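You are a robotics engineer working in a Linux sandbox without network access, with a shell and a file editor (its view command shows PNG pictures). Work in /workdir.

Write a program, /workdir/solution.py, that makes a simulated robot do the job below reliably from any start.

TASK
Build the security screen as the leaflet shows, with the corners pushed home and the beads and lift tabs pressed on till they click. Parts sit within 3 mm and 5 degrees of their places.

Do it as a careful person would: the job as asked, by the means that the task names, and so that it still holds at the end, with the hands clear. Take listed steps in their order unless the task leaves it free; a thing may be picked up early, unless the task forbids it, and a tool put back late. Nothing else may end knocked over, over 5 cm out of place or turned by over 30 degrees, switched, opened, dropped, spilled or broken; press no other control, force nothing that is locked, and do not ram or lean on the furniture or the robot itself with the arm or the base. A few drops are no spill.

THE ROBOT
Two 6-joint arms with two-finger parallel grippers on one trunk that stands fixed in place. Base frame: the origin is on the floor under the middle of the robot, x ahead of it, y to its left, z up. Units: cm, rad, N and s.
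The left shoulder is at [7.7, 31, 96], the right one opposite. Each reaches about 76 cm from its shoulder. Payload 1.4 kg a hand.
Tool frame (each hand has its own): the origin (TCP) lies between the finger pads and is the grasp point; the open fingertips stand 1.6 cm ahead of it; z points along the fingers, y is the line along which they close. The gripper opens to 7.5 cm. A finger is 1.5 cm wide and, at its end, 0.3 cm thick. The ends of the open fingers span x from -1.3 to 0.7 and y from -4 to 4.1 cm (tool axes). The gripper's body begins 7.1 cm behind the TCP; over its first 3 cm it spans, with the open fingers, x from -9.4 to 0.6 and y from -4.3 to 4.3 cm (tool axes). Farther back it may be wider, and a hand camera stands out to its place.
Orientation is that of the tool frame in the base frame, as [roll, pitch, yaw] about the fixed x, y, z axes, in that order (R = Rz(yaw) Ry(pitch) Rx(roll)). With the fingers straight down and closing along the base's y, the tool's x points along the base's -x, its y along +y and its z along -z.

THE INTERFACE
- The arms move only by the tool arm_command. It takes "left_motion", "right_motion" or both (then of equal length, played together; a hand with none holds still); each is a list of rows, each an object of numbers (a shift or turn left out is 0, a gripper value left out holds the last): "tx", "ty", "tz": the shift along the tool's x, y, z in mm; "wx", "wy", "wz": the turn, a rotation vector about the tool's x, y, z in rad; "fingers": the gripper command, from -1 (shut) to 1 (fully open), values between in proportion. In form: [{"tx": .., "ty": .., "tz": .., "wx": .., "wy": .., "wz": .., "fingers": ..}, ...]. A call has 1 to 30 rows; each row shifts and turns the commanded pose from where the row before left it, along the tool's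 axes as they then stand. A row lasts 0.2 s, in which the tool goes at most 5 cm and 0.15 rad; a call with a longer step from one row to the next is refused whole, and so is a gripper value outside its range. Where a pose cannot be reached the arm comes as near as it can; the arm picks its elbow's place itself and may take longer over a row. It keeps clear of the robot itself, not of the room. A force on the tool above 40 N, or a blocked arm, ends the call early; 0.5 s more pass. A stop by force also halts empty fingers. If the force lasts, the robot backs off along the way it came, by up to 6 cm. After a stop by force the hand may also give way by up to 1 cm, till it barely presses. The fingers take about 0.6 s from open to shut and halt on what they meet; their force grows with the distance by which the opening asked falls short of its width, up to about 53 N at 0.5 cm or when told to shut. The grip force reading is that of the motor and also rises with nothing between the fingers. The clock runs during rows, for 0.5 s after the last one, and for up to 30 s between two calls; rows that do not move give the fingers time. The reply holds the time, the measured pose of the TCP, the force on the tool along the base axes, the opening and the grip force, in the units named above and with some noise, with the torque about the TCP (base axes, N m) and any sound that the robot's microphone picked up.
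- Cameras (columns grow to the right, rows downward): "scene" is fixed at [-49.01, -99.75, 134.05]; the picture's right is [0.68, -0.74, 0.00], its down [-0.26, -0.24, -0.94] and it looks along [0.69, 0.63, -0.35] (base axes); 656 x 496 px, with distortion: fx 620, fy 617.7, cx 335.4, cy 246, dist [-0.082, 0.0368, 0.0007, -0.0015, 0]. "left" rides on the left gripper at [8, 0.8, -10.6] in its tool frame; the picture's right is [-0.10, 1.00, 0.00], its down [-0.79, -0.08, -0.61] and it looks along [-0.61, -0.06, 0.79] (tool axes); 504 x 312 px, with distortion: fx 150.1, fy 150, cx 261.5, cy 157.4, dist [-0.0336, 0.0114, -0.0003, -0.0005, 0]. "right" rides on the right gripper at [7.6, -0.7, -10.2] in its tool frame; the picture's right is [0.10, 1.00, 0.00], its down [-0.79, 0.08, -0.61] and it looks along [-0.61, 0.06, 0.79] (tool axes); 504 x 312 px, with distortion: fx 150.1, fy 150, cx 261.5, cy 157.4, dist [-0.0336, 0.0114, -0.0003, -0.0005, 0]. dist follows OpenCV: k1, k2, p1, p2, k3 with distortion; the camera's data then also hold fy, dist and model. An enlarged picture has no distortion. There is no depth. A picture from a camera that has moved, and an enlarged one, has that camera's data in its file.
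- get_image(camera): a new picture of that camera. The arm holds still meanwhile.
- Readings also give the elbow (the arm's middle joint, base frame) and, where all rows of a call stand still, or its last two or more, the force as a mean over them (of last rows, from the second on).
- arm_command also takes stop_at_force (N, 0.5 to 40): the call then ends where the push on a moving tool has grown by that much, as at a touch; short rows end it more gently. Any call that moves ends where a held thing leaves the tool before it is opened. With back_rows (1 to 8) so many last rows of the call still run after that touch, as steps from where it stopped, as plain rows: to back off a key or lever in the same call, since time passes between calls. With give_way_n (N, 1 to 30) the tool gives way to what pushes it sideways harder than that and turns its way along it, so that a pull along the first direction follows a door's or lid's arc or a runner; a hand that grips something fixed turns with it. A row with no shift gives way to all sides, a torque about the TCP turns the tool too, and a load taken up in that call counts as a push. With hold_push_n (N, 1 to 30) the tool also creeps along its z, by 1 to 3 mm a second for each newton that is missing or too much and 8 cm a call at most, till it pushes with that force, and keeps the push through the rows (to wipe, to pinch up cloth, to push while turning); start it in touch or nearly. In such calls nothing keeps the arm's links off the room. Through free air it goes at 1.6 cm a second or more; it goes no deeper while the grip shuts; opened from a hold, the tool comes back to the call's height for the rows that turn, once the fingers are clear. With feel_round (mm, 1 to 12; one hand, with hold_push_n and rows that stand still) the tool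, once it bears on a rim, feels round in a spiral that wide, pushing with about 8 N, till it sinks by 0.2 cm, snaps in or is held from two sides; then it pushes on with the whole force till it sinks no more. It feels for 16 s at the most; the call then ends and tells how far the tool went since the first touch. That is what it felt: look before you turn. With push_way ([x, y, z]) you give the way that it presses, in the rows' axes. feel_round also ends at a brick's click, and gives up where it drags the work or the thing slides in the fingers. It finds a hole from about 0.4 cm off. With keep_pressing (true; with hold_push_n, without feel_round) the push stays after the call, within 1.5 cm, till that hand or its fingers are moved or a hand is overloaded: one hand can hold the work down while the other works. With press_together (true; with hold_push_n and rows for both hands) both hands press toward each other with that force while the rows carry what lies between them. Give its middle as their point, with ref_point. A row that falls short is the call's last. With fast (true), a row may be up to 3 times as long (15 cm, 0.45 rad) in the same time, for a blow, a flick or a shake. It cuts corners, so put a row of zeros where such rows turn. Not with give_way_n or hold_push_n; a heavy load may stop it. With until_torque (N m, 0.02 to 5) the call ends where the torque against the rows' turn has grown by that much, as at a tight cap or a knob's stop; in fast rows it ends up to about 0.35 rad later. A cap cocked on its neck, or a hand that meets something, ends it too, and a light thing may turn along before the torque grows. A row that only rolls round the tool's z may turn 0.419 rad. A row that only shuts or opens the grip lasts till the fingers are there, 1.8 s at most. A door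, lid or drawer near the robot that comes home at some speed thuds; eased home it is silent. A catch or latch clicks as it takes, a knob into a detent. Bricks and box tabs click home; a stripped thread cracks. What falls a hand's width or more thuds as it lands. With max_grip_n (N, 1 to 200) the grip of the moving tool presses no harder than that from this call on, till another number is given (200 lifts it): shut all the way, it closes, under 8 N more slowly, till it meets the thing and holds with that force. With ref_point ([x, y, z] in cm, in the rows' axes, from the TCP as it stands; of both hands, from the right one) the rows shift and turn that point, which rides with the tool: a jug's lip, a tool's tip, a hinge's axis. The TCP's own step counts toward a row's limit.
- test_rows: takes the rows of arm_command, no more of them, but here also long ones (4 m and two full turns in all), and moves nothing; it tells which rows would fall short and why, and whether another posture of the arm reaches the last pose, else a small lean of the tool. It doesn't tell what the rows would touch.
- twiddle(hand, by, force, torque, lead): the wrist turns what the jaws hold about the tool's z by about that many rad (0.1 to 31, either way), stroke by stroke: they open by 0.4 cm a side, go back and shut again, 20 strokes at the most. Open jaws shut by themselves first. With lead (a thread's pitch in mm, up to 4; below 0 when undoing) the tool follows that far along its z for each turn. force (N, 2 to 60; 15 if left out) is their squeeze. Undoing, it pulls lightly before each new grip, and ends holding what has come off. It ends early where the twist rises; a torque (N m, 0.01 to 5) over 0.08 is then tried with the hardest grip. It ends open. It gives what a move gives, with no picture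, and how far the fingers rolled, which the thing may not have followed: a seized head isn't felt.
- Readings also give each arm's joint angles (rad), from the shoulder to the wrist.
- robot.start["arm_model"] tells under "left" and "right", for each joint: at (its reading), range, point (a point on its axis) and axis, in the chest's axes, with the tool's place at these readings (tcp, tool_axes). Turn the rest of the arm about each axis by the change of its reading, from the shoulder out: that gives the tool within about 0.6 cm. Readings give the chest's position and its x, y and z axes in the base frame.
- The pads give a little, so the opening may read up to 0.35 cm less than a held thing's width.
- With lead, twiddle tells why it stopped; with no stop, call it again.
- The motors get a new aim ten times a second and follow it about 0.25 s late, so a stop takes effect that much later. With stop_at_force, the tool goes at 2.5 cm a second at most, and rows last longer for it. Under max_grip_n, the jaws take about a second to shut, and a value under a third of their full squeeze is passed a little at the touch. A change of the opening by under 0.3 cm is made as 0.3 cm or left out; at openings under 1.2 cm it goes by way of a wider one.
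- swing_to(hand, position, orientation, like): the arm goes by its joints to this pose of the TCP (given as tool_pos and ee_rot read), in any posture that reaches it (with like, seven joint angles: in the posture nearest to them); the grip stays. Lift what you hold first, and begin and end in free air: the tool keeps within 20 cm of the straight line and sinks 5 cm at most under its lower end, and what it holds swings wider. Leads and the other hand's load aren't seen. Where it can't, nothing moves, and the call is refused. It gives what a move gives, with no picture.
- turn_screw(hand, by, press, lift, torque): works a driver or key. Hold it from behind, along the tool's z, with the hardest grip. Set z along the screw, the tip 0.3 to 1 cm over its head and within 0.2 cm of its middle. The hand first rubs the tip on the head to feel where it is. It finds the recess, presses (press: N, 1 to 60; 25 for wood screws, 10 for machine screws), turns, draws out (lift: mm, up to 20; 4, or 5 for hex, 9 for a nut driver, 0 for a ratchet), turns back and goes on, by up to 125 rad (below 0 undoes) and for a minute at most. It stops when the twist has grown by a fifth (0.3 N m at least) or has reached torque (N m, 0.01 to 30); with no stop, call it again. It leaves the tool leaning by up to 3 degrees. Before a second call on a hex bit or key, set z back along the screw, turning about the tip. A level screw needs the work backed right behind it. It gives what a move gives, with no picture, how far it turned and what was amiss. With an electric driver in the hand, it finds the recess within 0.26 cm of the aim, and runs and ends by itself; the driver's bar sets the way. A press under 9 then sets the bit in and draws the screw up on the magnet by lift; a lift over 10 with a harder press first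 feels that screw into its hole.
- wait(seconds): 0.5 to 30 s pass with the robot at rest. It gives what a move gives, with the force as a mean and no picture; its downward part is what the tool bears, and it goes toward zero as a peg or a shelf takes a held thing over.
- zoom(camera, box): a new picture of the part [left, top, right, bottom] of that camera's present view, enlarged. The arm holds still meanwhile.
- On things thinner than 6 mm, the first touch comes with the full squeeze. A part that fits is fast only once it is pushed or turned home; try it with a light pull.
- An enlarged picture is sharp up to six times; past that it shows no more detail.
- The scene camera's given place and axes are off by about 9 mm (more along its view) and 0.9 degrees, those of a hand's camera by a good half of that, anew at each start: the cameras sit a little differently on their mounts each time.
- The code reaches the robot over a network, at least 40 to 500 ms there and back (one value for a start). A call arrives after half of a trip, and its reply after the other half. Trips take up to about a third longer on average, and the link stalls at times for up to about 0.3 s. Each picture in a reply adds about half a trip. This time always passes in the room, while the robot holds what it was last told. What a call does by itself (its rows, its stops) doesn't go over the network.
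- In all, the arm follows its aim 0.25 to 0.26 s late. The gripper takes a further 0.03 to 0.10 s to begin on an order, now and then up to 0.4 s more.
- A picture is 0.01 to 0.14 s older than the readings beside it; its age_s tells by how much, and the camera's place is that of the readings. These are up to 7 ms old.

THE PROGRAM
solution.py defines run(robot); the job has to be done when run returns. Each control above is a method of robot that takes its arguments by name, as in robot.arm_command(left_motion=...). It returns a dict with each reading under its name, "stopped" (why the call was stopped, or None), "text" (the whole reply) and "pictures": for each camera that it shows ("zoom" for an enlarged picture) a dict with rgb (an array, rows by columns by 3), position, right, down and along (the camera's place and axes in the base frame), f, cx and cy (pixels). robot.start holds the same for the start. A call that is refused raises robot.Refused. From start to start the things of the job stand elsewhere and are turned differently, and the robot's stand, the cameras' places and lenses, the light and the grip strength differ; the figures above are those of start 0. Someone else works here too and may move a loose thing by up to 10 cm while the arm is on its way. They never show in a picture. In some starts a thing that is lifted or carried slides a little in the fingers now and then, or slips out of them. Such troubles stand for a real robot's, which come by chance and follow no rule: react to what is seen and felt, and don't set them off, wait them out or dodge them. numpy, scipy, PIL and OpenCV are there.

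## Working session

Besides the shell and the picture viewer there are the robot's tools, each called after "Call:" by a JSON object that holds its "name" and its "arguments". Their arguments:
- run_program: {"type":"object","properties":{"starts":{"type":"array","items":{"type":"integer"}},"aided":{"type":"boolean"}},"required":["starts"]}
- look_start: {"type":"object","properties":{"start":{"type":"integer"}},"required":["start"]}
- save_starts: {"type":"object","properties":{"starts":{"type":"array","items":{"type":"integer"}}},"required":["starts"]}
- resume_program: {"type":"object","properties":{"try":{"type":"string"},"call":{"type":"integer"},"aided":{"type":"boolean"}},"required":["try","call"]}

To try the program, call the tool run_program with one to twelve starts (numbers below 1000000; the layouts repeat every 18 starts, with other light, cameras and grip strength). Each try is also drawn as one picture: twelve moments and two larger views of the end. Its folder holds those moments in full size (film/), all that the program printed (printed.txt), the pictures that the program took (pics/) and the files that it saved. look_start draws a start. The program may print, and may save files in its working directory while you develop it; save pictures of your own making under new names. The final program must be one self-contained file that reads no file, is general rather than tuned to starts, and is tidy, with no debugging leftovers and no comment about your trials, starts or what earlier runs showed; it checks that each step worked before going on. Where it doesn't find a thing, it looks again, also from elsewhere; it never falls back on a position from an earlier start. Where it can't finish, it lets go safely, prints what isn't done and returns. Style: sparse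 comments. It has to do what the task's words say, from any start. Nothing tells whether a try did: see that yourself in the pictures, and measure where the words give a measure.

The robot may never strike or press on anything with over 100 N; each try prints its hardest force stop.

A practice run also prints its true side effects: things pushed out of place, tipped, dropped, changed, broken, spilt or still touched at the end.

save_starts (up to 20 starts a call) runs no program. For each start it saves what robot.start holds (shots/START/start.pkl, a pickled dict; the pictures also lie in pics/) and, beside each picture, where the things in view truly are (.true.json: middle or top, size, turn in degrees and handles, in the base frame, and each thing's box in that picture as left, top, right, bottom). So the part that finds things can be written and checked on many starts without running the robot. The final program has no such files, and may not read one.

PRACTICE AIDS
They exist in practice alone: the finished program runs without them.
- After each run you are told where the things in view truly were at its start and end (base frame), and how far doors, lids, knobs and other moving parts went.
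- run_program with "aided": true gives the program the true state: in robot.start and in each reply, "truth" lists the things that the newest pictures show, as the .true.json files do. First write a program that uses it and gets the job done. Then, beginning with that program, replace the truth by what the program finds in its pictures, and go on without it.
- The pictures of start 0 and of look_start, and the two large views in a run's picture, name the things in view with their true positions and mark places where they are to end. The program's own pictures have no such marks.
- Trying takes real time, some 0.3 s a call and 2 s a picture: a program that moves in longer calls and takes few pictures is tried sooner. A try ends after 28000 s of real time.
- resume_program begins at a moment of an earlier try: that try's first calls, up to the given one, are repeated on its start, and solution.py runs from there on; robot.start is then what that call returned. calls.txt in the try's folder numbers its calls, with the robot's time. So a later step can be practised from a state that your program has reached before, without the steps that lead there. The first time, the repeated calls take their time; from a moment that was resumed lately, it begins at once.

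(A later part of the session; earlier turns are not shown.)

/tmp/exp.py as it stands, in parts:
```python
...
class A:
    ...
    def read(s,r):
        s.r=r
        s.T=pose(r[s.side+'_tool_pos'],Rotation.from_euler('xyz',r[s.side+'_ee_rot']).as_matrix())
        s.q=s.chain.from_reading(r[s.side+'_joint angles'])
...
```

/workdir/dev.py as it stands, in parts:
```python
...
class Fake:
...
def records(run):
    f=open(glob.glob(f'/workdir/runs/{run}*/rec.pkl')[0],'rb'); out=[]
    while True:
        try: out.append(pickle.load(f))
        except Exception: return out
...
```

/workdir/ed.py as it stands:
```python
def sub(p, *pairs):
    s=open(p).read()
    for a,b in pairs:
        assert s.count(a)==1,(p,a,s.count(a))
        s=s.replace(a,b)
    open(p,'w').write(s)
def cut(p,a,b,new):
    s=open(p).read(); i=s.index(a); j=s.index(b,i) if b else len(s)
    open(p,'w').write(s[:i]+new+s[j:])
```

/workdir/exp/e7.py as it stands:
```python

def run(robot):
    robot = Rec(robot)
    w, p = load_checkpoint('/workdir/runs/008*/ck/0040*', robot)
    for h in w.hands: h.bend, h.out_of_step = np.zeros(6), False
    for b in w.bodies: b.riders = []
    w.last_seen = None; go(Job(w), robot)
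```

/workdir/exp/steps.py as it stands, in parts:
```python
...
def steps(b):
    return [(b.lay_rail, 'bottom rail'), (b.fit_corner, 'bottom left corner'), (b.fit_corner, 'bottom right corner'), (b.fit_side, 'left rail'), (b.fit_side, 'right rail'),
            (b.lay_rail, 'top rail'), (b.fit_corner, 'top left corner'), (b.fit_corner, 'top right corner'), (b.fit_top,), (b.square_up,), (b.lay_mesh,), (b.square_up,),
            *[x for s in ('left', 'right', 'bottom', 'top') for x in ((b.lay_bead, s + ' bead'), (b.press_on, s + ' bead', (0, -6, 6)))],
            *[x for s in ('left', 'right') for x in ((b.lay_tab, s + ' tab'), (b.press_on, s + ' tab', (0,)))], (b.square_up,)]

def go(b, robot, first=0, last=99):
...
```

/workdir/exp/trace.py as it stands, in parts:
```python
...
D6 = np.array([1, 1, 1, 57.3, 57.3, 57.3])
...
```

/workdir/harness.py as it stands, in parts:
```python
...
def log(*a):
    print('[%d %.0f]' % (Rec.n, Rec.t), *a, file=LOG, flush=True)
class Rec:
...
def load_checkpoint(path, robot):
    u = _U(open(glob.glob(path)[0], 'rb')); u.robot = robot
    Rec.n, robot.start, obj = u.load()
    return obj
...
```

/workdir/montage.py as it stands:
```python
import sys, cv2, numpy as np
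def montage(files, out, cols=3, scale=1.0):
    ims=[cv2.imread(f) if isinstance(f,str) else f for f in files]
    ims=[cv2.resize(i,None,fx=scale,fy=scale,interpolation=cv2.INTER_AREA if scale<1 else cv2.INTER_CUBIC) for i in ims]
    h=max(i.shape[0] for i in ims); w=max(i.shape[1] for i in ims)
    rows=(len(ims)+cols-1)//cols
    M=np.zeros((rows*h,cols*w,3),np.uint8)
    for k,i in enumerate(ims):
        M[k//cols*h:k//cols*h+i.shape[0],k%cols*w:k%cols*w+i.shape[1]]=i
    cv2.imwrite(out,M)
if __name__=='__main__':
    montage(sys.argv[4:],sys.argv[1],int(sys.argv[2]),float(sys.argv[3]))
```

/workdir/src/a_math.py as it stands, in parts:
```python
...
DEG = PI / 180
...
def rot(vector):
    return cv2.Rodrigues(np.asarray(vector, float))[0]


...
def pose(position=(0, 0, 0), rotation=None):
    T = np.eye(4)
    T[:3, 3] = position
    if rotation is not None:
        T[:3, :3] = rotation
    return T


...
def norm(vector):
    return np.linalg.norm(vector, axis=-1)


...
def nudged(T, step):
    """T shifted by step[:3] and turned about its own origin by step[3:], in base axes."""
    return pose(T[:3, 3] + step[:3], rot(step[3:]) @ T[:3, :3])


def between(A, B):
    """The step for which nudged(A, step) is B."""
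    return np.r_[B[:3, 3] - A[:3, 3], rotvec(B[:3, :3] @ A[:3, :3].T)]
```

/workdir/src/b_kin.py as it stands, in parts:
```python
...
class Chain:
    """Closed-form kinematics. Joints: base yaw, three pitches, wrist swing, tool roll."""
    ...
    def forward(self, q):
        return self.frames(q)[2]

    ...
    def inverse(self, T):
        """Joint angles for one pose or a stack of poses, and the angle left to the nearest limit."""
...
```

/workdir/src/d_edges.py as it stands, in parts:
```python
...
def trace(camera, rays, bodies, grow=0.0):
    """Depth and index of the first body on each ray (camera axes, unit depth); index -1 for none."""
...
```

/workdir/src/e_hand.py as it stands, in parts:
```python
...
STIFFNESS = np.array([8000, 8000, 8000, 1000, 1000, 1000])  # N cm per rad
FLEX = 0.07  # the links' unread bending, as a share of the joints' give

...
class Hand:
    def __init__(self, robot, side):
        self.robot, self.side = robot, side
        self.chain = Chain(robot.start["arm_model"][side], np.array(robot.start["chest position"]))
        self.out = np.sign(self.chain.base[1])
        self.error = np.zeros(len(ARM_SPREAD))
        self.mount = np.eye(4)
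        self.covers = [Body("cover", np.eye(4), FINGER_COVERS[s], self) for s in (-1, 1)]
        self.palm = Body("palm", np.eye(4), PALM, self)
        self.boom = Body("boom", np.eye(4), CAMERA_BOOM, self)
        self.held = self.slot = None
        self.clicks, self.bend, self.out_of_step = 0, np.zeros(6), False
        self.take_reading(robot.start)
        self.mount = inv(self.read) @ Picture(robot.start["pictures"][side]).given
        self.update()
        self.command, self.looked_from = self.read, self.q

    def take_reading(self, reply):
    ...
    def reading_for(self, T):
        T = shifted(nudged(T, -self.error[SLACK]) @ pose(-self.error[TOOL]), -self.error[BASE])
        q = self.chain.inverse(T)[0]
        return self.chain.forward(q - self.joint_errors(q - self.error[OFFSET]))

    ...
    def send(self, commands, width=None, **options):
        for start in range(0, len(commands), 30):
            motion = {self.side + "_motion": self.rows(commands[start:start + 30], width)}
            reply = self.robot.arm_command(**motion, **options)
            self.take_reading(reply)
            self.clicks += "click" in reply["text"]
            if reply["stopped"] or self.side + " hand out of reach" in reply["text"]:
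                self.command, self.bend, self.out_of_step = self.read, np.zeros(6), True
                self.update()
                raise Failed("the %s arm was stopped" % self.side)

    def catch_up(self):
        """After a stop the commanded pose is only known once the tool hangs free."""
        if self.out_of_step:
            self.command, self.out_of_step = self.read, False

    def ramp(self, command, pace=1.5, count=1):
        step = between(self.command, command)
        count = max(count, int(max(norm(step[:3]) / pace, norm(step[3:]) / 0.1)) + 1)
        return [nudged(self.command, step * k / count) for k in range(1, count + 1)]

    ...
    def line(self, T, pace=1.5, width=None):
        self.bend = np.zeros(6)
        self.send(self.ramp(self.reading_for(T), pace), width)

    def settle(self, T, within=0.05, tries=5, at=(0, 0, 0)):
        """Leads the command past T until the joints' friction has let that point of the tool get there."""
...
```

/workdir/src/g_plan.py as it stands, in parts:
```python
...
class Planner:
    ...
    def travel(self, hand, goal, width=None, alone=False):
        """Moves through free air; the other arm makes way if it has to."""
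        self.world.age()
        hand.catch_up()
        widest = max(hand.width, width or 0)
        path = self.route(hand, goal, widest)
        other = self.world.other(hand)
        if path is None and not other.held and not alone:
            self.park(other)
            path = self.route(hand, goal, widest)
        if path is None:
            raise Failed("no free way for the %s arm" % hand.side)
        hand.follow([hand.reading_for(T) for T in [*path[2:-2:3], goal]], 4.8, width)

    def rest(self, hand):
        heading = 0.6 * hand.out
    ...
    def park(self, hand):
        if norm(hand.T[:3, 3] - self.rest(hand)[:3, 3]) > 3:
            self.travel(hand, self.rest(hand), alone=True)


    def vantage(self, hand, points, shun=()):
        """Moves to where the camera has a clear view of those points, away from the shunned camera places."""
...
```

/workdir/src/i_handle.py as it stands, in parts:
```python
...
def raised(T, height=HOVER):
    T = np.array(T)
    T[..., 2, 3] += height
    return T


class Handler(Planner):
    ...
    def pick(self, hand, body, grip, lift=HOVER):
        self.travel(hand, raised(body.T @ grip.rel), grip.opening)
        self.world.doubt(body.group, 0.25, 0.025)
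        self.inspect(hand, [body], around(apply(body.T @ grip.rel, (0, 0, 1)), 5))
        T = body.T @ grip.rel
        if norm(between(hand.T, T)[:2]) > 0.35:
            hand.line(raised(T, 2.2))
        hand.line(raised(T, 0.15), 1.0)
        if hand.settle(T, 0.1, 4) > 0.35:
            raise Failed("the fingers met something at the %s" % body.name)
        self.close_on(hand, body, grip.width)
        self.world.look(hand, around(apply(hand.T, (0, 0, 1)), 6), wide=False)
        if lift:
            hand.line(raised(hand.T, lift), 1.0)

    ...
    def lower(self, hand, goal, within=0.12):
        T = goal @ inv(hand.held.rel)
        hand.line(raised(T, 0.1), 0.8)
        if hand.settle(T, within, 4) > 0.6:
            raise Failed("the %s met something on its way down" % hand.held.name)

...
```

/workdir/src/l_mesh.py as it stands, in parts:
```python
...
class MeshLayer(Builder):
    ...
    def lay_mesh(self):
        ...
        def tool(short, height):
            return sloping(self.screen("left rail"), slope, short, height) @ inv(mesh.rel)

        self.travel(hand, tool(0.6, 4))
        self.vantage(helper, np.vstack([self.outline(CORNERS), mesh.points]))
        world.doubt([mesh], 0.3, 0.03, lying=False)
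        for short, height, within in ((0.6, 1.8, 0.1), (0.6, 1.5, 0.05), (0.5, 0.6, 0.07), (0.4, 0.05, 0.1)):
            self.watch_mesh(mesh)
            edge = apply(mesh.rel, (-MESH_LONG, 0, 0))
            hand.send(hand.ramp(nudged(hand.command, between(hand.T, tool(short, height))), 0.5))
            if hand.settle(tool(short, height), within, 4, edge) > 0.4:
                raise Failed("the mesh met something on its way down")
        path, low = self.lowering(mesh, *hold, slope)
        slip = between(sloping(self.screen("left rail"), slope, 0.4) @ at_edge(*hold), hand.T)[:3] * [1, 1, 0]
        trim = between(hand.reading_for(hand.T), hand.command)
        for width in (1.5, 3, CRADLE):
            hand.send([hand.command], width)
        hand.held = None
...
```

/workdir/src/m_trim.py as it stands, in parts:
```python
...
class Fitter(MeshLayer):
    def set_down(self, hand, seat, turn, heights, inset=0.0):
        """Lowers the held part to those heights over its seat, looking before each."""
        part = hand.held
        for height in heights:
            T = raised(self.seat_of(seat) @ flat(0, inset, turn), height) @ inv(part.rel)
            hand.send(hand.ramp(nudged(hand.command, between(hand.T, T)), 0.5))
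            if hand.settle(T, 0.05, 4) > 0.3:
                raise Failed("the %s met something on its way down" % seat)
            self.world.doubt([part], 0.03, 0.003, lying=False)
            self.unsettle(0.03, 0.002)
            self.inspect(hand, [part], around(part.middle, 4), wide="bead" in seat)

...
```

```bash
cd /workdir && L=runs/019_start4/log.txt; grep -B7 -m1 "arm was stopped" $L | cut -c1-330; echo; grep -B5 -m1 "met something at the short" $L | cut -c1-200; echo;  grep -B6 -m1 "met something at the studd" $L | cut -c1-200; echo; sed -n '/STEP 8/,/STEP 9/p' $L | grep -E "view gaps|slide pl|pick" | cut -c1-190 | head -30
```

```text
[234 247]    agree short rail 0.72 31
[234 247] pick left <short rail [56.4 21.3]> grip(w2.0 c-1.0 at [2. 0. 2.] tilt -0)
[237 254]    fit left [-0.03  0.05  0.    0.12 -0.    0.04] short rail [ 0.01 -0.16  0.    0.   -0.   -0.14]
[237 254]    agree short rail 0.77 32
[241 258]    settle [-0.03  0.01 -0.06 -0.12 -0.14  0.14] push [-0.25  0.16 -0.61]
[244 260]    fit left [ 0.01 -0.01 -0.   -0.03 -0.01 -0.  ] short rail [-0.02 -0.12 -0.01 -0.03 -0.01  0.17]
[246 264]   reply: stopped in row 8 (left hand): the held thing left the tool; the commanded pose is now the measured one ['stopped in row 8 (left hand): the held thing left the tool; the commanded pose is now the measured one']
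[246 264] FAILED the left arm was stopped

[330 337]    agree top rail 0.84 19
[330 337] pick left <short rail [28.5  0.3]> grip(w2.0 c-1.0 at [-2.1  0.   2.1] tilt 7)
[333 343]    fit left [-0.04  0.1  -0.18  0.23  0.12 -0.11] short rail [-0.03 -0.16  0.   -0.    0.    0.01]
[333 343]    agree short rail 0.76 42
[335 345]    settle [ 0.57  0.15  1.08  0.23 -0.79  0.18] push [ 0.25 -0.95 -5.36]
[335 345] FAILED the fingers met something at the short rail

[643 618]    view gaps [ 0.01  0.01  0.02  0.04 -0.01  0.01 -0.06  0.03] skew -0.24 [np.float64(-0.02), np.float64(0.03)]
[643 618] push_in bottom rail
[643 618] pick left <studded rail [29.7 31. ]> grip(w2.0 c0.0 at [ 0. -0.  2.] tilt 0) 0
[646 626]    fit left [ 0.04 -0.04  0.03  0.07  0.17  0.06]
[646 626]    agree studded rail 0.82 17
[647 628]    settle [ 0.47  0.21  0.78  0.29 -0.55 -0.51] push [ 1.17 -2.04 -8.69]
[647 628] FAILED the fingers met something at the studded rail

[544 540]    view gaps [ 0.02  0.01  0.01  0.01  3.24  0.01  3.33 -0.02] skew 0.26 [np.float64(-0.12), np.float64(-0.17)]
[544 540] pick left <top rail [51.7 30.7]> grip(w2.0 c0.0 at [ 0. -0.  2.] tilt 0) 0
[561 563]    slide plays [ 3.56 -0.13 -0.04  3.21 -0.12  1.2 ] moved 0.00 wig 0 stride 0.76 err [ 0.49 -0.03  0.05  0.08 -1.04 -0.29] push [ 0.1   0.29 -3.03]
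[565 565]    slide plays [ 3.35 -0.08  0.29  2.88  0.04  1.28] moved 0.26 wig 0 stride 0.43 err [-0.43 -0.05  0.13  0.03  1.   -0.28] push [ 0.32  0.06 -1.75]
[569 567]    slide plays [ 2.47 -0.19  0.5   1.91 -0.06  1.34] moved 0.85 wig 0 stride 0.30 err [ 0.01 -0.07 -0.01  0.04  0.56 -0.23] push [ 0.52 -0.02 -1.42]
[573 569]    slide plays [ 2.01 -0.13  0.5   1.49 -0.03  0.89] moved 0.29 wig 0 stride 0.30 err [-0.07  0.1   0.03 -0.09 -0.2   0.18] push [ 0.01 -0.06 -1.06]
[577 571]    slide plays [ 1.47  0.08 -0.26  1.43  0.14  0.22] moved 0.37 wig 1 stride 0.60 err [-0.18 -0.   -0.04  0.04  0.18 -0.1 ] push [ 0.03 -0.07 -0.88]
[581 574]    slide plays [ 0.91  0.04 -0.15  0.87  0.09 -0.06] moved 0.78 wig 0 stride 0.60 err [ 0.    0.03 -0.   -0.13  0.27  0.42] push [ 0.52  0.08 -1.28]
[585 576]    slide plays [ 0.11  0.02 -0.12  0.18  0.05 -0.14] moved 0.60 wig 0 stride 0.31 err [ 0.08  0.06  0.01 -0.12  0.02 -0.06] push [ 0.4   0.17 -1.3 ]
[589 578]    slide plays [-0.05  0.    0.12 -0.03  0.04  0.05] moved 0.22 wig 0 stride 0.15 err [ 0.08 -0.03  0.   -0.15 -0.11 -0.07] push [ 0.27  0.24 -1.24]
[593 580]    slide plays [-0.1  -0.    0.11 -0.04  0.01  0.35] moved 0.07 wig 0 stride 0.15 err [ 0.02 -0.05 -0.02  0.04 -0.12 -0.21] push [ 0.19  0.16 -1.1 ]
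```

```bash
cd /workdir && python montage.py v/a.png 2 0.6 runs/019_start4/ov/0333_* runs/019_start4/ov/0646_* && cat > /tmp/lag.py <<'E'
exec(open('/workdir/dev.py').read())
R=records(sys.argv[1]); st=Fake(4).start
ch=Chain(st['arm_model']['left'],np.array(st['chest position']))
rd=lambda r:pose(r['left_tool_pos'],Rotation.from_euler('xyz',r['left_ee_rot']).as_matrix())
class Dummy: pass
w,p=load_checkpoint('/workdir/runs/008*/ck/0040*',Dummy())
C=w.left.command; out=[]; q0=w.left.q
for i,(n,k,r) in enumerate(R):
    if 'left_motion' not in k: continue
    qs=[ch.inverse(C)[0]]
    for row in k['left_motion']:
        C=C@pose(np.array([row['tx'],row['ty'],row['tz']])/10,rot([row['wx'],row['wy'],row['wz']])); qs.append(ch.inverse(C)[0])
    q=ch.inverse(rd(r))[0]
    if r['stopped']: break
    out.append(np.r_[i+40,rd(r)[2,3],len(qs)-1,qs[-1]-q,q-q0,qs[-1]-qs[-2]]); q0=q
out=np.array(out); np.save('/tmp/lag.npy',out)
im=np.full((600,1200,3),255,np.uint8)
for j in range(6):
    ox,oy=200+400*(j%3),150+300*(j//3)
    cv2.line(im,(ox-190,oy),(ox+190,oy),(0,0,0)); cv2.line(im,(ox,oy-140),(ox,oy+140),(0,0,0))
    for v in (-1,-.5,.5,1): cv2.line(im,(ox-190,int(oy-v*120)),(ox+190,int(oy-v*120)),(220,220,220))
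    for o in out:
        x=np.arcsinh(o[9+j]/DEG/0.2)*30; y=o[3+j]/DEG*120
        cv2.circle(im,(int(ox+x),int(oy-np.clip(y,-145,145))),2,(0,0,255) if o[1]<76.6 else (255,0,0),-1)
cv2.imwrite('/workdir/v/b.png',im)
E
python /tmp/lag.py 018
```

```text
(no output)
```

View /workdir/v/a.png

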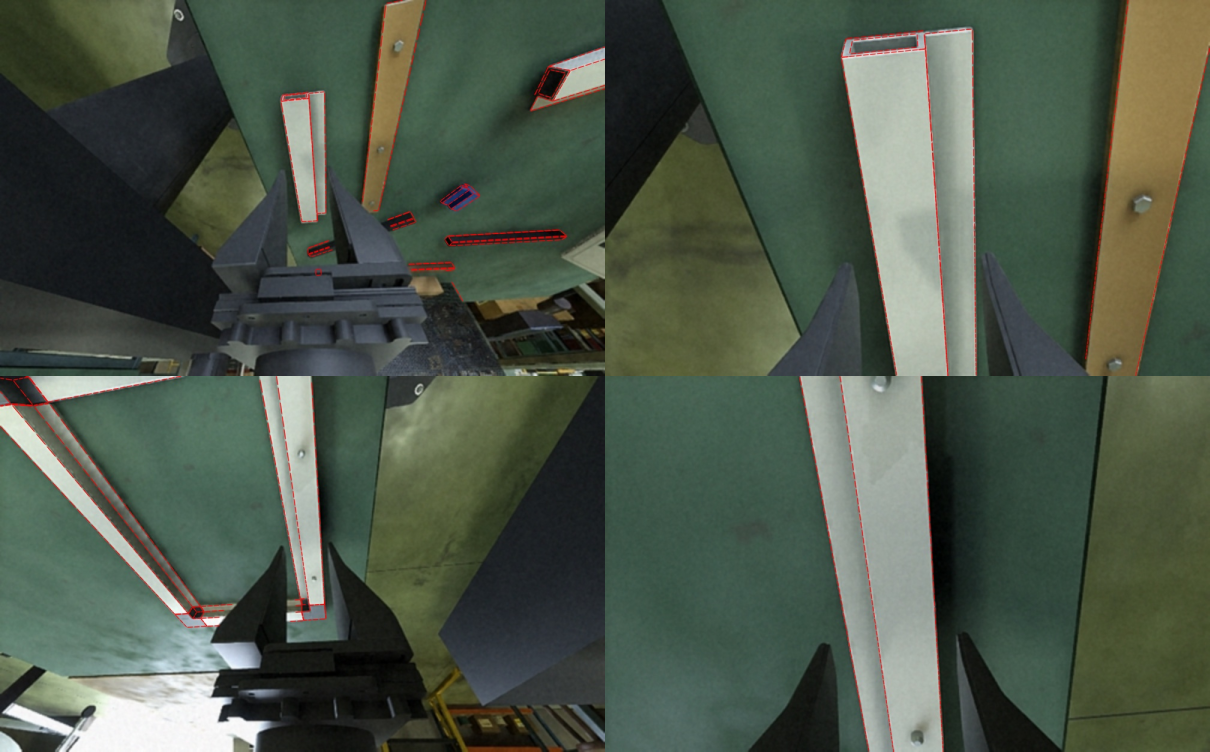

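View /workdir/v/b.png

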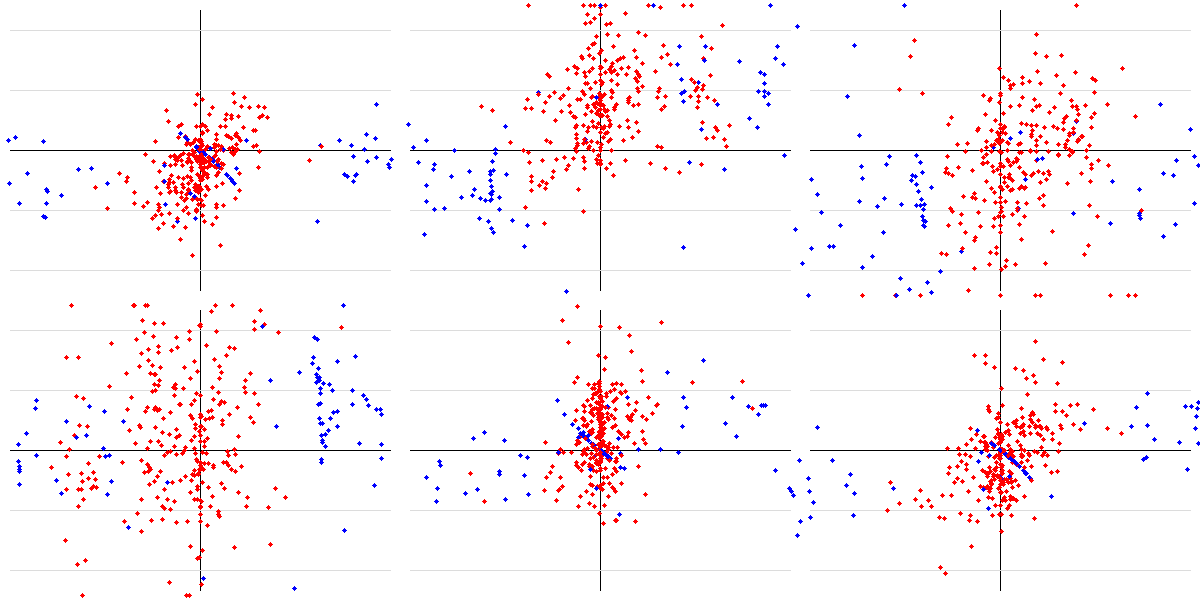

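```bash
cd /workdir && cat > /tmp/lag2.py <<'E'
exec(open('/workdir/dev.py').read())
R=records(sys.argv[1]); st=Fake(4).start
ch=Chain(st['arm_model']['left'],np.array(st['chest position']))
rd=lambda r:pose(r['left_tool_pos'],Rotation.from_euler('xyz',r['left_ee_rot']).as_matrix())
class Dummy: pass
w,p=load_checkpoint('/workdir/runs/008*/ck/0040*',Dummy())
C=w.left.command; q0=w.left.q; T0=w.left.read; n_=0
for i,(n,k,r) in enumerate(R):
    if 'left_motion' not in k: continue
    for row in k['left_motion']:
        C=C@pose(np.array([row['tx'],row['ty'],row['tz']])/10,rot([row['wx'],row['wy'],row['wz']]))
    q=ch.inverse(rd(r))[0]; d=between(T0,rd(r)); T0=rd(r)
    if r['stopped']: break
    if abs(d[2])>2.3 and norm(d[:2])<1:
        n_+=1
        if n_%int(sys.argv[2])==0: print(i+40,'dz %.1f'%d[2],rd(r)[:2,3].round(),'lag',between(rd(r),C)*[1,1,1,57,57,57],'jl',(ch.inverse(C)[0]-q)/DEG,'dq',((q-q0)/DEG)[1:4].round(1))
    q0=q
E
python /tmp/lag2.py 018 2
```

```text
50 dz 3.3 [28. 31.] lag [ 0.25 -0.13  0.19 -0.03 -0.33 -0.01] jl [-0.24 -0.18 -0.46  0.32 -0.01 -0.23] dq [-7.7 -1.6  9.6]
60 dz 3.1 [29. 56.] lag [ 0.04  0.    0.43  0.22 -0.11 -0.  ] jl [-0.07 -0.65 -0.05  0.47 -0.07 -0.07] dq [-3.8 -1.6  5.6]
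74 dz 3.2 [32. 14.] lag [ 0.17 -0.35  0.32 -0.45 -0.47 -0.12] jl [-0.26 -0.4  -0.41  0.16  0.05 -0.14] dq [-5.3 -1.4  7.4]
84 dz 2.8 [28.  1.] lag [ 0.07 -0.18  0.65 -0.38 -0.07  0.11] jl [ 0.01 -0.68 -0.59  0.92  0.14 -0.09] dq [-3.5 -1.2  5.1]
99 dz -3.4 [30. 32.] lag [ 0.06 -0.08 -0.04 -0.12 -0.21 -0.03] jl [-0.09  0.03  0.11 -0.33  0.17 -0.04] dq [ 6.9  1.5 -8.6]
112 dz -3.2 [38. 49.] lag [-0.02  0.01 -0.24 -0.11  0.34  0.03] jl [ 0.02  0.62 -0.46  0.2  -0.02 -0.02] dq [ 3.9  0.4 -4.2]
122 dz -3.1 [32. 47.] lag [-0.04  0.01 -0.04  0.06  0.26 -0.44] jl [-0.    0.08  0.08 -0.05 -0.11  0.46] dq [ 6.3  1.4 -8.7]
162 dz -3.4 [50. 53.] lag [-0.05 -0.06 -0.41 -0.27  0.16  0.45] jl [ 0.04  0.52 -0.09 -0.19  0.15 -0.42] dq [ 2.6  2.7 -5.2]
171 dz -3.1 [32. 15.] lag [-0.07  0.16 -0.13 -0.3   0.52  0.24] jl [0.46 0.17 0.11 0.01 0.55 0.19] dq [ 5.1  1.6 -7.7]
211 dz -3.4 [65. 26.] lag [-0.08  0.07 -0.58  0.21  0.46  0.33] jl [-0.01  0.86 -0.53  0.12 -0.32 -0.23] dq [ 3.4  1.2 -4.4]
220 dz -3.5 [58. 20.] lag [ 0.02 -0.23  0.04 -0.37  0.06 -0.3 ] jl [-0.12  0.61 -1.27  0.77  0.38  0.19] dq [-0.5  9.  -8.7]
229 dz -3.1 [58. 18.] lag [ 0.   -0.04 -0.43  0.1   0.3  -0.24] jl [-0.06  1.78 -2.66  1.21 -0.07  0.18] dq [-0.1  7.4 -7.2]
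241 dz -2.8 [41. 44.] lag [-0.03  0.03 -0.23  0.18  0.07 -0.26] jl [-0.06  0.23  0.18 -0.41 -0.23  0.18] dq [ 3.   1.1 -4.8]
282 dz -2.8 [43. 12.] lag [-0.2  -0.13 -0.29 -0.14  0.6  -0.11] jl [-0.12  0.5  -0.16  0.12  0.38 -0.05] dq [ 3.   2.1 -6.5]
292 dz -3.4 [50. 59.] lag [ 0.09 -0.06 -0.32  0.24  0.16  0.11] jl [-0.2   0.44 -0.13 -0.33 -0.34 -0.25] dq [ 2.   3.8 -5.7]
304 dz -2.6 [28.  2.] lag [-0.08 -0.   -0.16 -0.02 -0.09 -0.06] jl [-0.14  0.1   0.3  -0.47 -0.07 -0.07] dq [ 3.5  1.4 -5.6]
313 dz -3.3 [41. 18.] lag [ 0.09  0.03 -0.25  0.09  0.48  0.22] jl [ 0.12  0.84 -0.79  0.44  0.06 -0.1 ] dq [ 4.1  1.9 -6.2]
350 dz -3.0 [50. 59.] lag [-0.15 -0.16 -0.65 -0.59  0.49  0.21] jl [ 0.02  0.86 -0.26  0.11  0.18 -0.24] dq [ 1.4  4.2 -6.1]
360 dz -2.6 [52. 31.] lag [-0.02 -0.22 -0.23 -0.46 -0.31 -0.29] jl [-0.09 -0.12  0.79 -0.92  0.47  0.22] dq [ 2.9  0.8 -4.6]
372 dz -3.1 [62. 38.] lag [-0.02 -0.01 -0.44 -0.05  0.45  0.17] jl [-0.02  1.22 -1.52  0.77 -0.06 -0.17] dq [ 1.6  3.9 -5.7]
381 dz -2.7 [50. 48.] lag [ 0.05 -0.11 -0.34 -0.5  -0.13  0.07] jl [ 0.04  0.45 -0.02 -0.32  0.52  0.06] dq [ 2.7  1.1 -3.7]
418 dz -2.8 [29. 57.] lag [-0.07 -0.22 -0.4  -0.06  0.57 -0.02] jl [-0.28  0.54  0.25 -0.33 -0.34 -0.31] dq [ 3.2  1.3 -5.1]
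430 dz -2.7 [50. 15.] lag [-0.15 -0.29 -0.81 -0.42  0.14 -0.42] jl [-0.23  0.94  0.36 -1.23  0.44  0.19] dq [ 2.9  1.3 -5. ]
446 dz 3.0 [50. 15.] lag [ 0.33 -0.36  0.51 -0.19 -0.61 -0.11] jl [-0.28 -0.03 -1.19  0.56 -0.05 -0.17] dq [-3.3 -1.   4.9]
487 dz 3.2 [50. 17.] lag [ 0.19 -0.28  0.26 -0.12 -0.51 -0.17] jl [-0.28 -0.17 -0.29 -0.11 -0.02 -0.12] dq [-3.5 -1.6  5.7]
536 dz 3.1 [44. 17.] lag [ 0.17 -0.16  0.43 -0.23 -0.25 -0.02] jl [-0.08 -0.3  -0.59  0.58  0.14 -0.07] dq [-3.7 -1.3  5.3]
583 dz 3.1 [43. 17.] lag [ 0.22 -0.04  0.42 -0.19 -0.24  0.04] jl [ 0.08 -0.26 -0.64  0.6   0.1   0.04] dq [-3.8 -1.2  5.3]
669 dz 3.1 [47. 33.] lag [ 0.31 -0.2   0.43  0.03 -0.6  -0.18] jl [-0.28 -0.37 -0.45  0.22 -0.06 -0.1 ] dq [-3.8 -1.2  5.6]
```

```bash
cd /workdir && python - <<'E'
exec(open('ed.py').read())
sub('src/e_hand.py',
("FLEX = 0.07","FRICTION = np.array([0.15, 0.42, 0.33, 0.42, 0.27, 0.24]) * DEG  # how far a moving joint trails its command\nFLEX = 0.07"),
("self.clicks, self.bend, self.out_of_step = 0, np.zeros(6), False","self.clicks, self.bend, self.lead, self.out_of_step = 0, np.zeros(6), np.zeros(6), True"),
("""        for start in range(0, len(commands), 30):
""","""        for step in np.diff(self.chain.inverse(np.array([self.command, *commands]))[0], axis=0):
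            self.lead = np.clip(self.lead + step, -FRICTION, FRICTION)
        for start in range(0, len(commands), 30):
"""),
("""        \"\"\"After a stop the commanded pose is only known once the tool hangs free.\"\"\"
        if self.out_of_step:
            self.command, self.out_of_step = self.read, False
""","""        \"\"\"The commanded pose is never read out; it shows in where the tool hangs in free air.\"\"\"
        shown = self.chain.forward(self.chain.inverse(self.read)[0] + self.lead)
        self.command = nudged(self.command, between(self.command, shown) * (1 if self.out_of_step else 0.4))
        self.out_of_step = False
"""),
("""        self.send(self.ramp(self.reading_for(T), pace), width)
""","""        now, goal = self.chain.inverse(np.array([self.read, self.reading_for(T)]))[0]
        self.send(self.ramp(self.chain.forward(goal + np.clip(goal - now, -FRICTION, FRICTION)), pace), width)

    def glide(self, T, pace=0.8):
        \"\"\"Goes on in the same direction, with the lead that the command already has.\"\"\"
        self.send(self.ramp(nudged(self.command, between(self.T, T)), pace))
"""))
sub('src/g_plan.py',("""        hand.catch_up()
        widest""","""        if hand.out_of_step:
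            hand.catch_up()
        widest"""),("4.8, width)\n","4.8, width)\n        hand.catch_up()\n"),("alone=True)\n\n\n","alone=True)\n\n"))
sub('src/i_handle.py',("""        if norm(between(hand.T, T)[:2]) > 0.35:
            hand.line(raised(T, 2.2))
        hand.line(raised(T, 0.15), 1.0)
""","""        hand.line(raised(T, 2))
        hand.settle(raised(T, 2), 0.25, 2)
        hand.glide(raised(T, 0.05))
"""),("        hand.line(raised(T, 0.1), 0.8)\n","        hand.line(raised(T, 1.8))\n        hand.glide(raised(T, 0.05))\n"))
sub('src/l_mesh.py',("hand.send(hand.ramp(nudged(hand.command, between(hand.T, tool(short, height))), 0.5))","hand.glide(tool(short, height), 0.5)"))
sub('src/m_trim.py',("hand.send(hand.ramp(nudged(hand.command, between(hand.T, T)), 0.5))","hand.glide(T, 0.5)"))
E
cat > exp/e8.py <<'E'

def run(robot):
    robot = Rec(robot)
    now = robot.start
    b = load_checkpoint('/workdir/runs/%s*/ck/%04d*' % RESUME[:2], robot); w = b.world
    for h in w.hands:
        if not hasattr(h, 'lead'): h.lead = np.zeros(6)
        before = h.read; h.take_reading(now); log('resume', h.side, between(before, h.read) * D6); h.out_of_step = True
    go(b, robot, *RESUME[2:])
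E
cat > res.sh <<'E'
#!/bin/bash
# res.sh RUN CKNUM FIRST [LAST]
echo "RESUME = ('$1', $2, $3, ${4:-99})" > /tmp/resume.py; /workdir/build.sh harness.py exp/trace.py exp/steps.py /tmp/resume.py exp/e8.py
E
chmod +x res.sh; sed -i 's/h.bend, h.out_of_step = np.zeros(6), False/h.bend, h.lead, h.out_of_step = np.zeros(6), np.zeros(6), False/' exp/e7.py; ls runs/019_start4/ck | tail -32 | head -8; sed -n '595,600p' runs/019_start4/calls.txt | cut -c1-100; grep -m1 "STEP 9" runs/019_start4/log.txt; head -2 runs/019_start4/calls.txt| cut -c1-100
```

```text
0395_s5.pkl
0415_s6.pkl
0473_s7.pkl
0538_s8.pkl
0600_s9.pkl
0654_s1.pkl
0654_s2.pkl
0654_s3.pkl
595 579.8 s zoom
596 580.3 s zoom
597 581.5 s arm_command
598 583.0 s arm_command
599 583.1 s zoom
600 583.3 s zoom
[600 583] === STEP 9 square_up [] cpu 35
1 1.2 s arm_command
2 1.4 s zoom
```

```bash
cd /workdir && ./res.sh 019 600 9
```

```text
(no output)
```

Call:
{"name": "resume_program", "arguments": {"try": "runs/019_start4", "call": 600, "aided": true}}

```text
start 4: the program ran to its end; ended at 978 s after 437 calls; force stops 0; side effects: none; picture: runs/020_start4/film.png
truly, at the start (base frame, cm): studded bottom rail middle [57.4, 5.3, 74.9], turned -80.0 degrees; plain top rail middle [42.3, 12.0, 74.7], turned 95.0 degrees; security mesh panel middle [45.6, -35.8, 82.9], turned -9.0 degrees; short screen rail middle [32.7, 13.4, 74.7], turned -120.0 degrees; short screen rail middle [65.2, 26.5, 74.7], turned -15.0 degrees; screen corner stake middle [28.3, 29.3, 74.7], turned -77.0 degrees; screen corner stake middle [63.7, 38.2, 74.7], turned -67.0 degrees; screen corner stake middle [40.3, 40.8, 74.7], turned -11.0 degrees; screen corner stake middle [48.5, 53.7, 74.7], turned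 74.0 degrees; short clamping bead middle [57.0, -17.7, 74.6], turned -4.0 degrees; short clamping bead middle [33.7, -13.2, 74.6], turned 27.0 degrees; long clamping bead middle [42.9, -27.2, 74.6], turned -5.0 degrees; long clamping bead middle [26.6, -36.9, 74.6], turned 89.0 degrees; lift tab middle [30.5, -35.6, 74.8], turned 92.0 degrees; lift tab middle [45.1, -5.9, 74.8], turned -119.0 degrees; slotted mesh stand middle [45.6, -36.0, 75.6], turned -99.0 degrees
truly, at the end (base frame, cm): studded bottom rail middle [24.8, 32.9, 74.9], turned -102.0 degrees; plain top rail middle [44.3, 28.9, 74.7], turned 79.0 degrees; security mesh panel middle [45.6, -35.8, 82.9], turned -9.0 degrees; short screen rail middle [31.1, 19.2, 74.7], turned -10.0 degrees; short screen rail middle [38.0, 42.5, 74.7], turned 164.0 degrees; screen corner stake middle [41.0, 18.0, 74.7], turned 80.0 degrees; screen corner stake middle [45.8, 41.4, 74.7], turned 166.0 degrees; screen corner stake middle [28.2, 43.9, 74.7], turned -101.0 degrees; screen corner stake middle [23.6, 21.6, 74.7], turned -11.0 degrees; short clamping bead middle [57.0, -17.7, 74.6], turned -4.0 degrees; short clamping bead middle [33.7, -13.2, 74.6], turned 27.0 degrees; long clamping bead middle [42.9, -27.2, 74.6], turned -5.0 degrees; long clamping bead middle [26.6, -36.9, 74.6], turned 89.0 degrees; lift tab middle [30.5, -35.6, 74.8], turned 92.0 degrees; lift tab middle [45.1, -5.9, 74.8], turned -119.0 degrees
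FAILED 9 the short rail is not where it was
FAILED 5 the corner is not where it was
FAILED 8 the top does not go on
FAILED 0 the fingers missed the corner
FAILED 0 the corner can't be gripped where it lies
FAILED 0 the corner can't be gripped where it lies
FAILED 0 the corner can't be gripped where it lies
```

```bash
cd /workdir && L=runs/020_start4/log.txt; sed -n '1,/FAILED/p' $L | grep -v -E "agree|settle" | cut -c1-250 | head -50; grep -E "seats|REFOUND" $L | cut -c1-200 | head
```

```text
[600 0] resume left [-18.52  27.7   -0.19   1.02   1.03  45.45]
[600 0] resume right [-0.07  0.03  0.2  -0.05  0.1   0.  ]
[600 0] === STEP 9 square_up [] cpu 1
[600 0] vantage left ..
[606 583]    fit left [-0.02  0.06  0.09  0.21 -0.42  0.11] studded rail [ 0.43  0.76  0.    0.   -0.   -2.42] top rail [ 0.05 -0.3   0.   -0.   -0.   -0.95] short rail [ 0.07  0.19  0.    0.    0.   -2.34] corner [-0.19 -0.19  0.   -0.   -0.   -1.61
[606 583]    fit left [-0.01  0.02 -0.   -0.   -0.03  0.02]
[606 583]    fit left [-0.01  0.01 -0.   -0.01  0.    0.01]
[606 583]    fit left [-0.01  0.01  0.   -0.01  0.02  0.01] corner [-0.02 -0.03  0.   -0.   -0.   -1.45]
[606 583]    fit left [-0.01  0.01  0.   -0.01  0.01  0.01] short rail [-0.46 -0.4   0.    0.    0.   -0.3 ]
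[606 583]    fit left [-0.01  0.01  0.   -0.01  0.01  0.01] short rail [ 0.11 -0.52  0.   -0.   -0.    6.63]
[606 583]    fit left [-0.    0.01  0.   -0.01  0.01  0.  ] short rail [ 0.1   0.01  0.    0.   -0.    0.1 ]
[606 583]    fit left [-0.    0.01  0.   -0.01  0.01  0.  ] short rail [ 0.09  0.06  0.   -0.   -0.   -0.81]
[606 583]    fit left [-0.    0.    0.   -0.01  0.01  0.  ] short rail [-0.41  0.5   0.   -0.   -0.    2.99]
[606 583]    fit left [-0.    0.    0.   -0.01  0.01  0.  ] short rail [-0.09  0.02  0.    0.   -0.    0.84]
[606 583]    fit left [-0.    0.   -0.   -0.01  0.01  0.  ] top rail [-0.1  -0.44  0.   -0.   -0.    1.62]
[606 583]    fit left [-0.    0.   -0.   -0.    0.01  0.  ] top rail [-0.12 -0.07  0.   -0.   -0.   -2.71]
[606 583]    fit left [-0.    0.   -0.   -0.    0.01  0.  ] top rail [ 0.05 -0.03  0.    0.   -0.   -1.52]
[606 583]    fit left [ 0.    0.   -0.   -0.01  0.01 -0.  ] corner [ 0.04 -0.03  0.    0.   -0.    1.14]
[606 583]    fit left [-0.    0.   -0.   -0.    0.01 -0.  ] corner [ 0.02  0.01  0.    0.   -0.    3.31]
[606 583]    fit left [ 0.    0.   -0.   -0.01  0.01 -0.  ] corner [ 0.04 -0.03  0.    0.   -0.    1.14]
[606 583]    fit left [-0.    0.    0.   -0.    0.01  0.  ] corner [-0.26 -0.    0.    0.    0.   -0.94]
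[606 583]    fit left [-0.  0.  0. -0.  0.  0.] corner [-0.02  0.46  0.   -0.    0.    1.8 ]
[606 583]    fit left [-0.  0.  0. -0.  0.  0.]
[606 583] FAILED the short rail is not where it was
[607 583] REFOUND <top rail [42.3 12. ]>
[607 583] REFOUND <short rail [28.5  0.3]>
[607 583] REFOUND <corner [63.7 38.2]>
[611 594] seats ['bottom rail', 'bottom left corner', 'bottom right corner', 'left rail']
[706 685] REFOUND <corner [29.  56.4]>
[710 689] seats ['bottom rail', 'bottom left corner', 'bottom right corner', 'left rail', 'right rail']
[1028 965] seats []
[1037 977] seats []
[1037 977] seats []
[1037 977] seats []
```

```bash
cd /workdir && L=runs/020_start4/log.txt; sed -n '/STEP 8/,/FAILED/p' $L | grep -E "view gaps|slide pl|pick|settle|FAILED" | cut -c1-185 | head -40; grep -B22 -m1 "STEP 8" $L | grep -E "truth|joint" | cut -c1-120
```

```text
[864 838]    view gaps [ 0.    2.51 -0.    0.02  1.   -0.03  3.39 -0.02] skew 0.48 [np.float64(2.3), np.float64(-0.67)]
[864 838] pick left <short rail [42.3 40.9]> grip(w2.0 c0.0 at [-4.4 -0.   2.1] tilt 7) 0
[868 845]    settle [ 0.06 -0.1  -0.11  0.2  -0.1   0.03] push [-0.03  0.09 -1.17]
[871 848]    settle [ 0.02  0.08 -0.02 -0.13 -0.04  0.05] push [ 0.04  0.11 -1.13]
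[878 853]    settle [-0.03  0.02  0.01 -0.1  -0.03  0.39] push [-0.13  0.17 -0.61]
[888 859]    view gaps [ 0.    2.56 -0.01  0.02  0.91  0.01  3.39 -0.01] skew 0.46 [np.float64(1.84), np.float64(-0.66)]
[888 859] pick left <short rail [42.4 41. ]> grip(w2.0 c0.0 at [-4.4  0.   2.1] tilt 7) 0
[892 864]    settle [ 0.08  0.07 -0.12  0.21 -0.03  0.04] push [ 0.17 -0.27 -1.41]
[893 866]    settle [ 0.04  0.04  0.01  0.2  -0.07  0.04] push [ 0.06 -0.49 -0.83]
[900 872]    settle [ 0.05 -0.02  0.03 -0.15  0.03  0.1 ] push [ 0.21  0.16 -1.37]
[910 877]    view gaps [ 0.    2.64 -0.    0.03  0.84  0.12  3.39  0.  ] skew 0.37 [np.float64(1.85), np.float64(-0.66)]
[910 877] pick left <short rail [42.5 41. ]> grip(w2.0 c0.0 at [-4.4 -0.   2.1] tilt 7) 0
[914 883]    settle [ 0.16 -0.07 -0.07  0.2  -0.18 -0.09] push [ 0.12 -0.17 -1.36]
[915 884]    settle [-0.03 -0.06 -0.05 -0.33  0.22 -0.16] push [ 0.17  0.03 -1.33]
[921 889]    settle [ 0.02  0.01 -0.03 -0.03  0.13  0.22] push [ 0.05  0.34 -1.16]
[931 895]    view gaps [-0.    2.65 -0.    0.03  0.91  0.23  3.39  0.07] skew 0.14 [np.float64(1.78), np.float64(-0.67)]
[931 895] pick left <short rail [38.5 18.4]> grip(w2.0 c0.0 at [4.4 0.  2.1] tilt 7) 0
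[935 901]    settle [ 0.02  0.01 -0.04  0.1  -0.07  0.06] push [ 0.01 -0.34 -1.78]
[937 903]    settle [ 0.03  0.    0.01 -0.12  0.02  0.26] push [ 0.3  -0.23 -1.99]
[943 908]    settle [-0.03  0.01 -0.    0.02 -0.01  0.12] push [ 0.01 -0.23 -1.77]
[947 910] pick left <top rail [51.6 29.6]> grip(w2.0 c0.0 at [ 0. -0.  2.] tilt -0) 0
[951 916]    settle [ 0.12 -0.11 -0.06 -0.06 -0.1  -0.17] push [ 0.31 -0.44 -1.49]
[955 920]    settle [ 0.01  0.   -0.09 -0.18 -0.08  0.23] push [-0.04  0.02 -0.77]
[965 931]    slide plays [ 0.75  1.76  1.86  3.22 -0.43 -0.04] moved 0.00 wig 0 stride 0.30 err [ 0.19  0.32 -0.02 -0.01  0.02  0.14] push [ 0.17 -0.13 -0.99]
[969 933]    slide plays [ 0.66  1.67  1.4   3.15 -0.44 -0.77] moved 0.14 wig 0 stride 0.30 err [ 0.14  0.15 -0.03  0.12  0.07  0.21] push [ 0.31 -0.21 -1.22]
[973 935]    slide plays [ 0.58  1.37  1.52  2.87 -0.71 -0.27] moved 0.17 wig 0 stride 0.30 err [ 0.07  0.09  0.01  0.   -0.28 -0.05] push [-0.07 -0.18 -1.02]
[977 937]    slide plays [ 0.46  1.17  1.7   2.56 -0.95 -0.01] moved 0.24 wig 0 stride 0.60 err [ 0.19 -0.05 -0.   -0.02 -0.6   0.08] push [-0.43 -0.02 -0.45]
[981 939]    slide plays [ 0.03  1.05  1.28  2.22 -1.09 -0.34] moved 0.41 wig 0 stride 0.60 err [ 0.31 -0.07 -0.02 -0.02 -0.69  0.22] push [-0.83  0.04 -0.34]
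[985 941]    slide plays [-0.02  1.02  0.7   2.23 -1.1  -0.66] moved 0.28 wig 1 stride 0.60 err [ 0.14 -0.11 -0.05  0.03 -0.44  0.24] push [-0.9   0.15 -0.15]
[989 944]    slide plays [-0.01  0.98  0.23  2.23 -1.08 -0.83] moved 0.45 wig -1 stride 0.60 err [ 0.19 -0.11 -0.03  0.02 -0.33  0.2 ] push [-1.03  0.25  0.  ]
[993 946]    slide plays [ 0.02  0.99  0.25  2.24 -1.02 -0.55] moved 0.40 wig 1 stride 0.60 err [ 0.1  -0.06 -0.08  0.04  0.15 -0.11] push [-0.86  0.18 -0.03]
[997 948]    slide plays [ 0.01  0.9  -0.06  2.23 -1.   -0.68] moved 0.50 wig -1 stride 0.60 err [ 0.   -0.05 -0.05 -0.07  0.16 -0.06] push [-0.84  0.22  0.13]
[1001 950]    slide plays [-0.01  0.91 -0.05  2.23 -0.97 -0.4 ] moved 0.59 wig 1 stride 0.60 err [-0.14 -0.08 -0.08  0.    0.44 -0.24] push [-0.67  0.36  0.47]
[1005 952]    slide plays [ 0.01  0.82 -0.44  2.22 -0.92 -0.64] moved 0.72 wig -1 stride 0.60 err [-0.03 -0.1  -0.06 -0.03  0.13  0.04] push [-0.78  0.38  0.56]
[1009 954]    slide plays [-0.    0.85 -0.75  2.22 -0.83 -0.7 ] moved 0.61 wig 1 stride 0.60 err [-0.12 -0.08 -0.08  0.    0.24  0.03] push [-0.74  0.51  1.04]
[1013 957]    slide plays [-0.03  0.81 -1.24  2.22 -0.78 -0.9 ] moved 0.70 wig -1 stride 0.60 err [-0.04 -0.09 -0.09 -0.08  0.38 -0.44] push [-0.46  0.65  0.92]
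[1017 959]    slide plays [-0.03  0.89 -0.87  2.24 -0.71  0.19] moved 0.63 wig 1 stride 0.60 err [-0.09 -0.02 -0.08  0.03  0.02  0.09] push [-0.64  0.58  1.34]
[1021 961]    slide plays [-0.05  0.8  -1.81  2.23 -0.63 -0.62] moved 0.69 wig -1 stride 0.60 err [-0.12  0.09 -0.04 -0.25  0.22  0.17] push [-0.64  0.84  1.44]
[1028 965] FAILED the top does not go on
[858 833]    joint ('bottom left corner', 'bottom rail') [ 0.02  0.   -0.08]
[858 833]    joint ('bottom left corner', 'left rail') [ 0.8  -1.27 -5.33]
[858 833]    joint ('bottom right corner', 'bottom rail') [-0.   -0.01 -0.32]
[858 833]    joint ('bottom right corner', 'right rail') [-0.04  0.    0.46]
[858 833]    joint ('top left corner', 'left rail') [ 2.6   2.15 -5.42]
[858 833]    joint ('top left corner', 'top rail') [0.01 0.   0.05]
[858 833]    joint ('top right corner', 'right rail') [ 3.45 -0.66  0.61]
[858 833]    joint ('top right corner', 'top rail') [-0.01 -0.01  0.04]
[858 833]    truth studded bottom rail [30.5, 31.3, 74.9] -94.0 0 | mine [30.57 31.24 74.95] -93.7 0.0
[858 833]    truth screen corner stake [32.3, 42.5, 74.7] -93.0 0 | mine [32.39 42.47 74.7 ] -93.6 0.0
[858 833]    truth screen corner stake [30.8, 19.9, 74.7] -4.0 0 | mine [30.94 19.91 74.7 ] -3.4 0.0
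[858 833]    truth short screen rail [42.4, 40.9, 74.7] 171.0 0 | mine [40.83 41.09 74.7 ] 171.1 0.0
[858 833]    truth short screen rail [38.6, 18.4, 74.7] -3.0 0 | mine [38.63 18.42 74.7 ] -2.9 0.0
[858 833]    truth plain top rail [51.6, 29.5, 74.7] 86.0 0 | mine [51.68 29.45 74.7 ] 86.5 0.0
[858 833]    truth screen corner stake [51.2, 40.8, 74.7] 177.0 0 | mine [51.27 40.81 74.7 ] 176.5 0.0
[858 833]    truth screen corner stake [49.8, 18.3, 74.7] 86.0 0 | mine [49.89 18.25 74.7 ] 86.5 0.0
```

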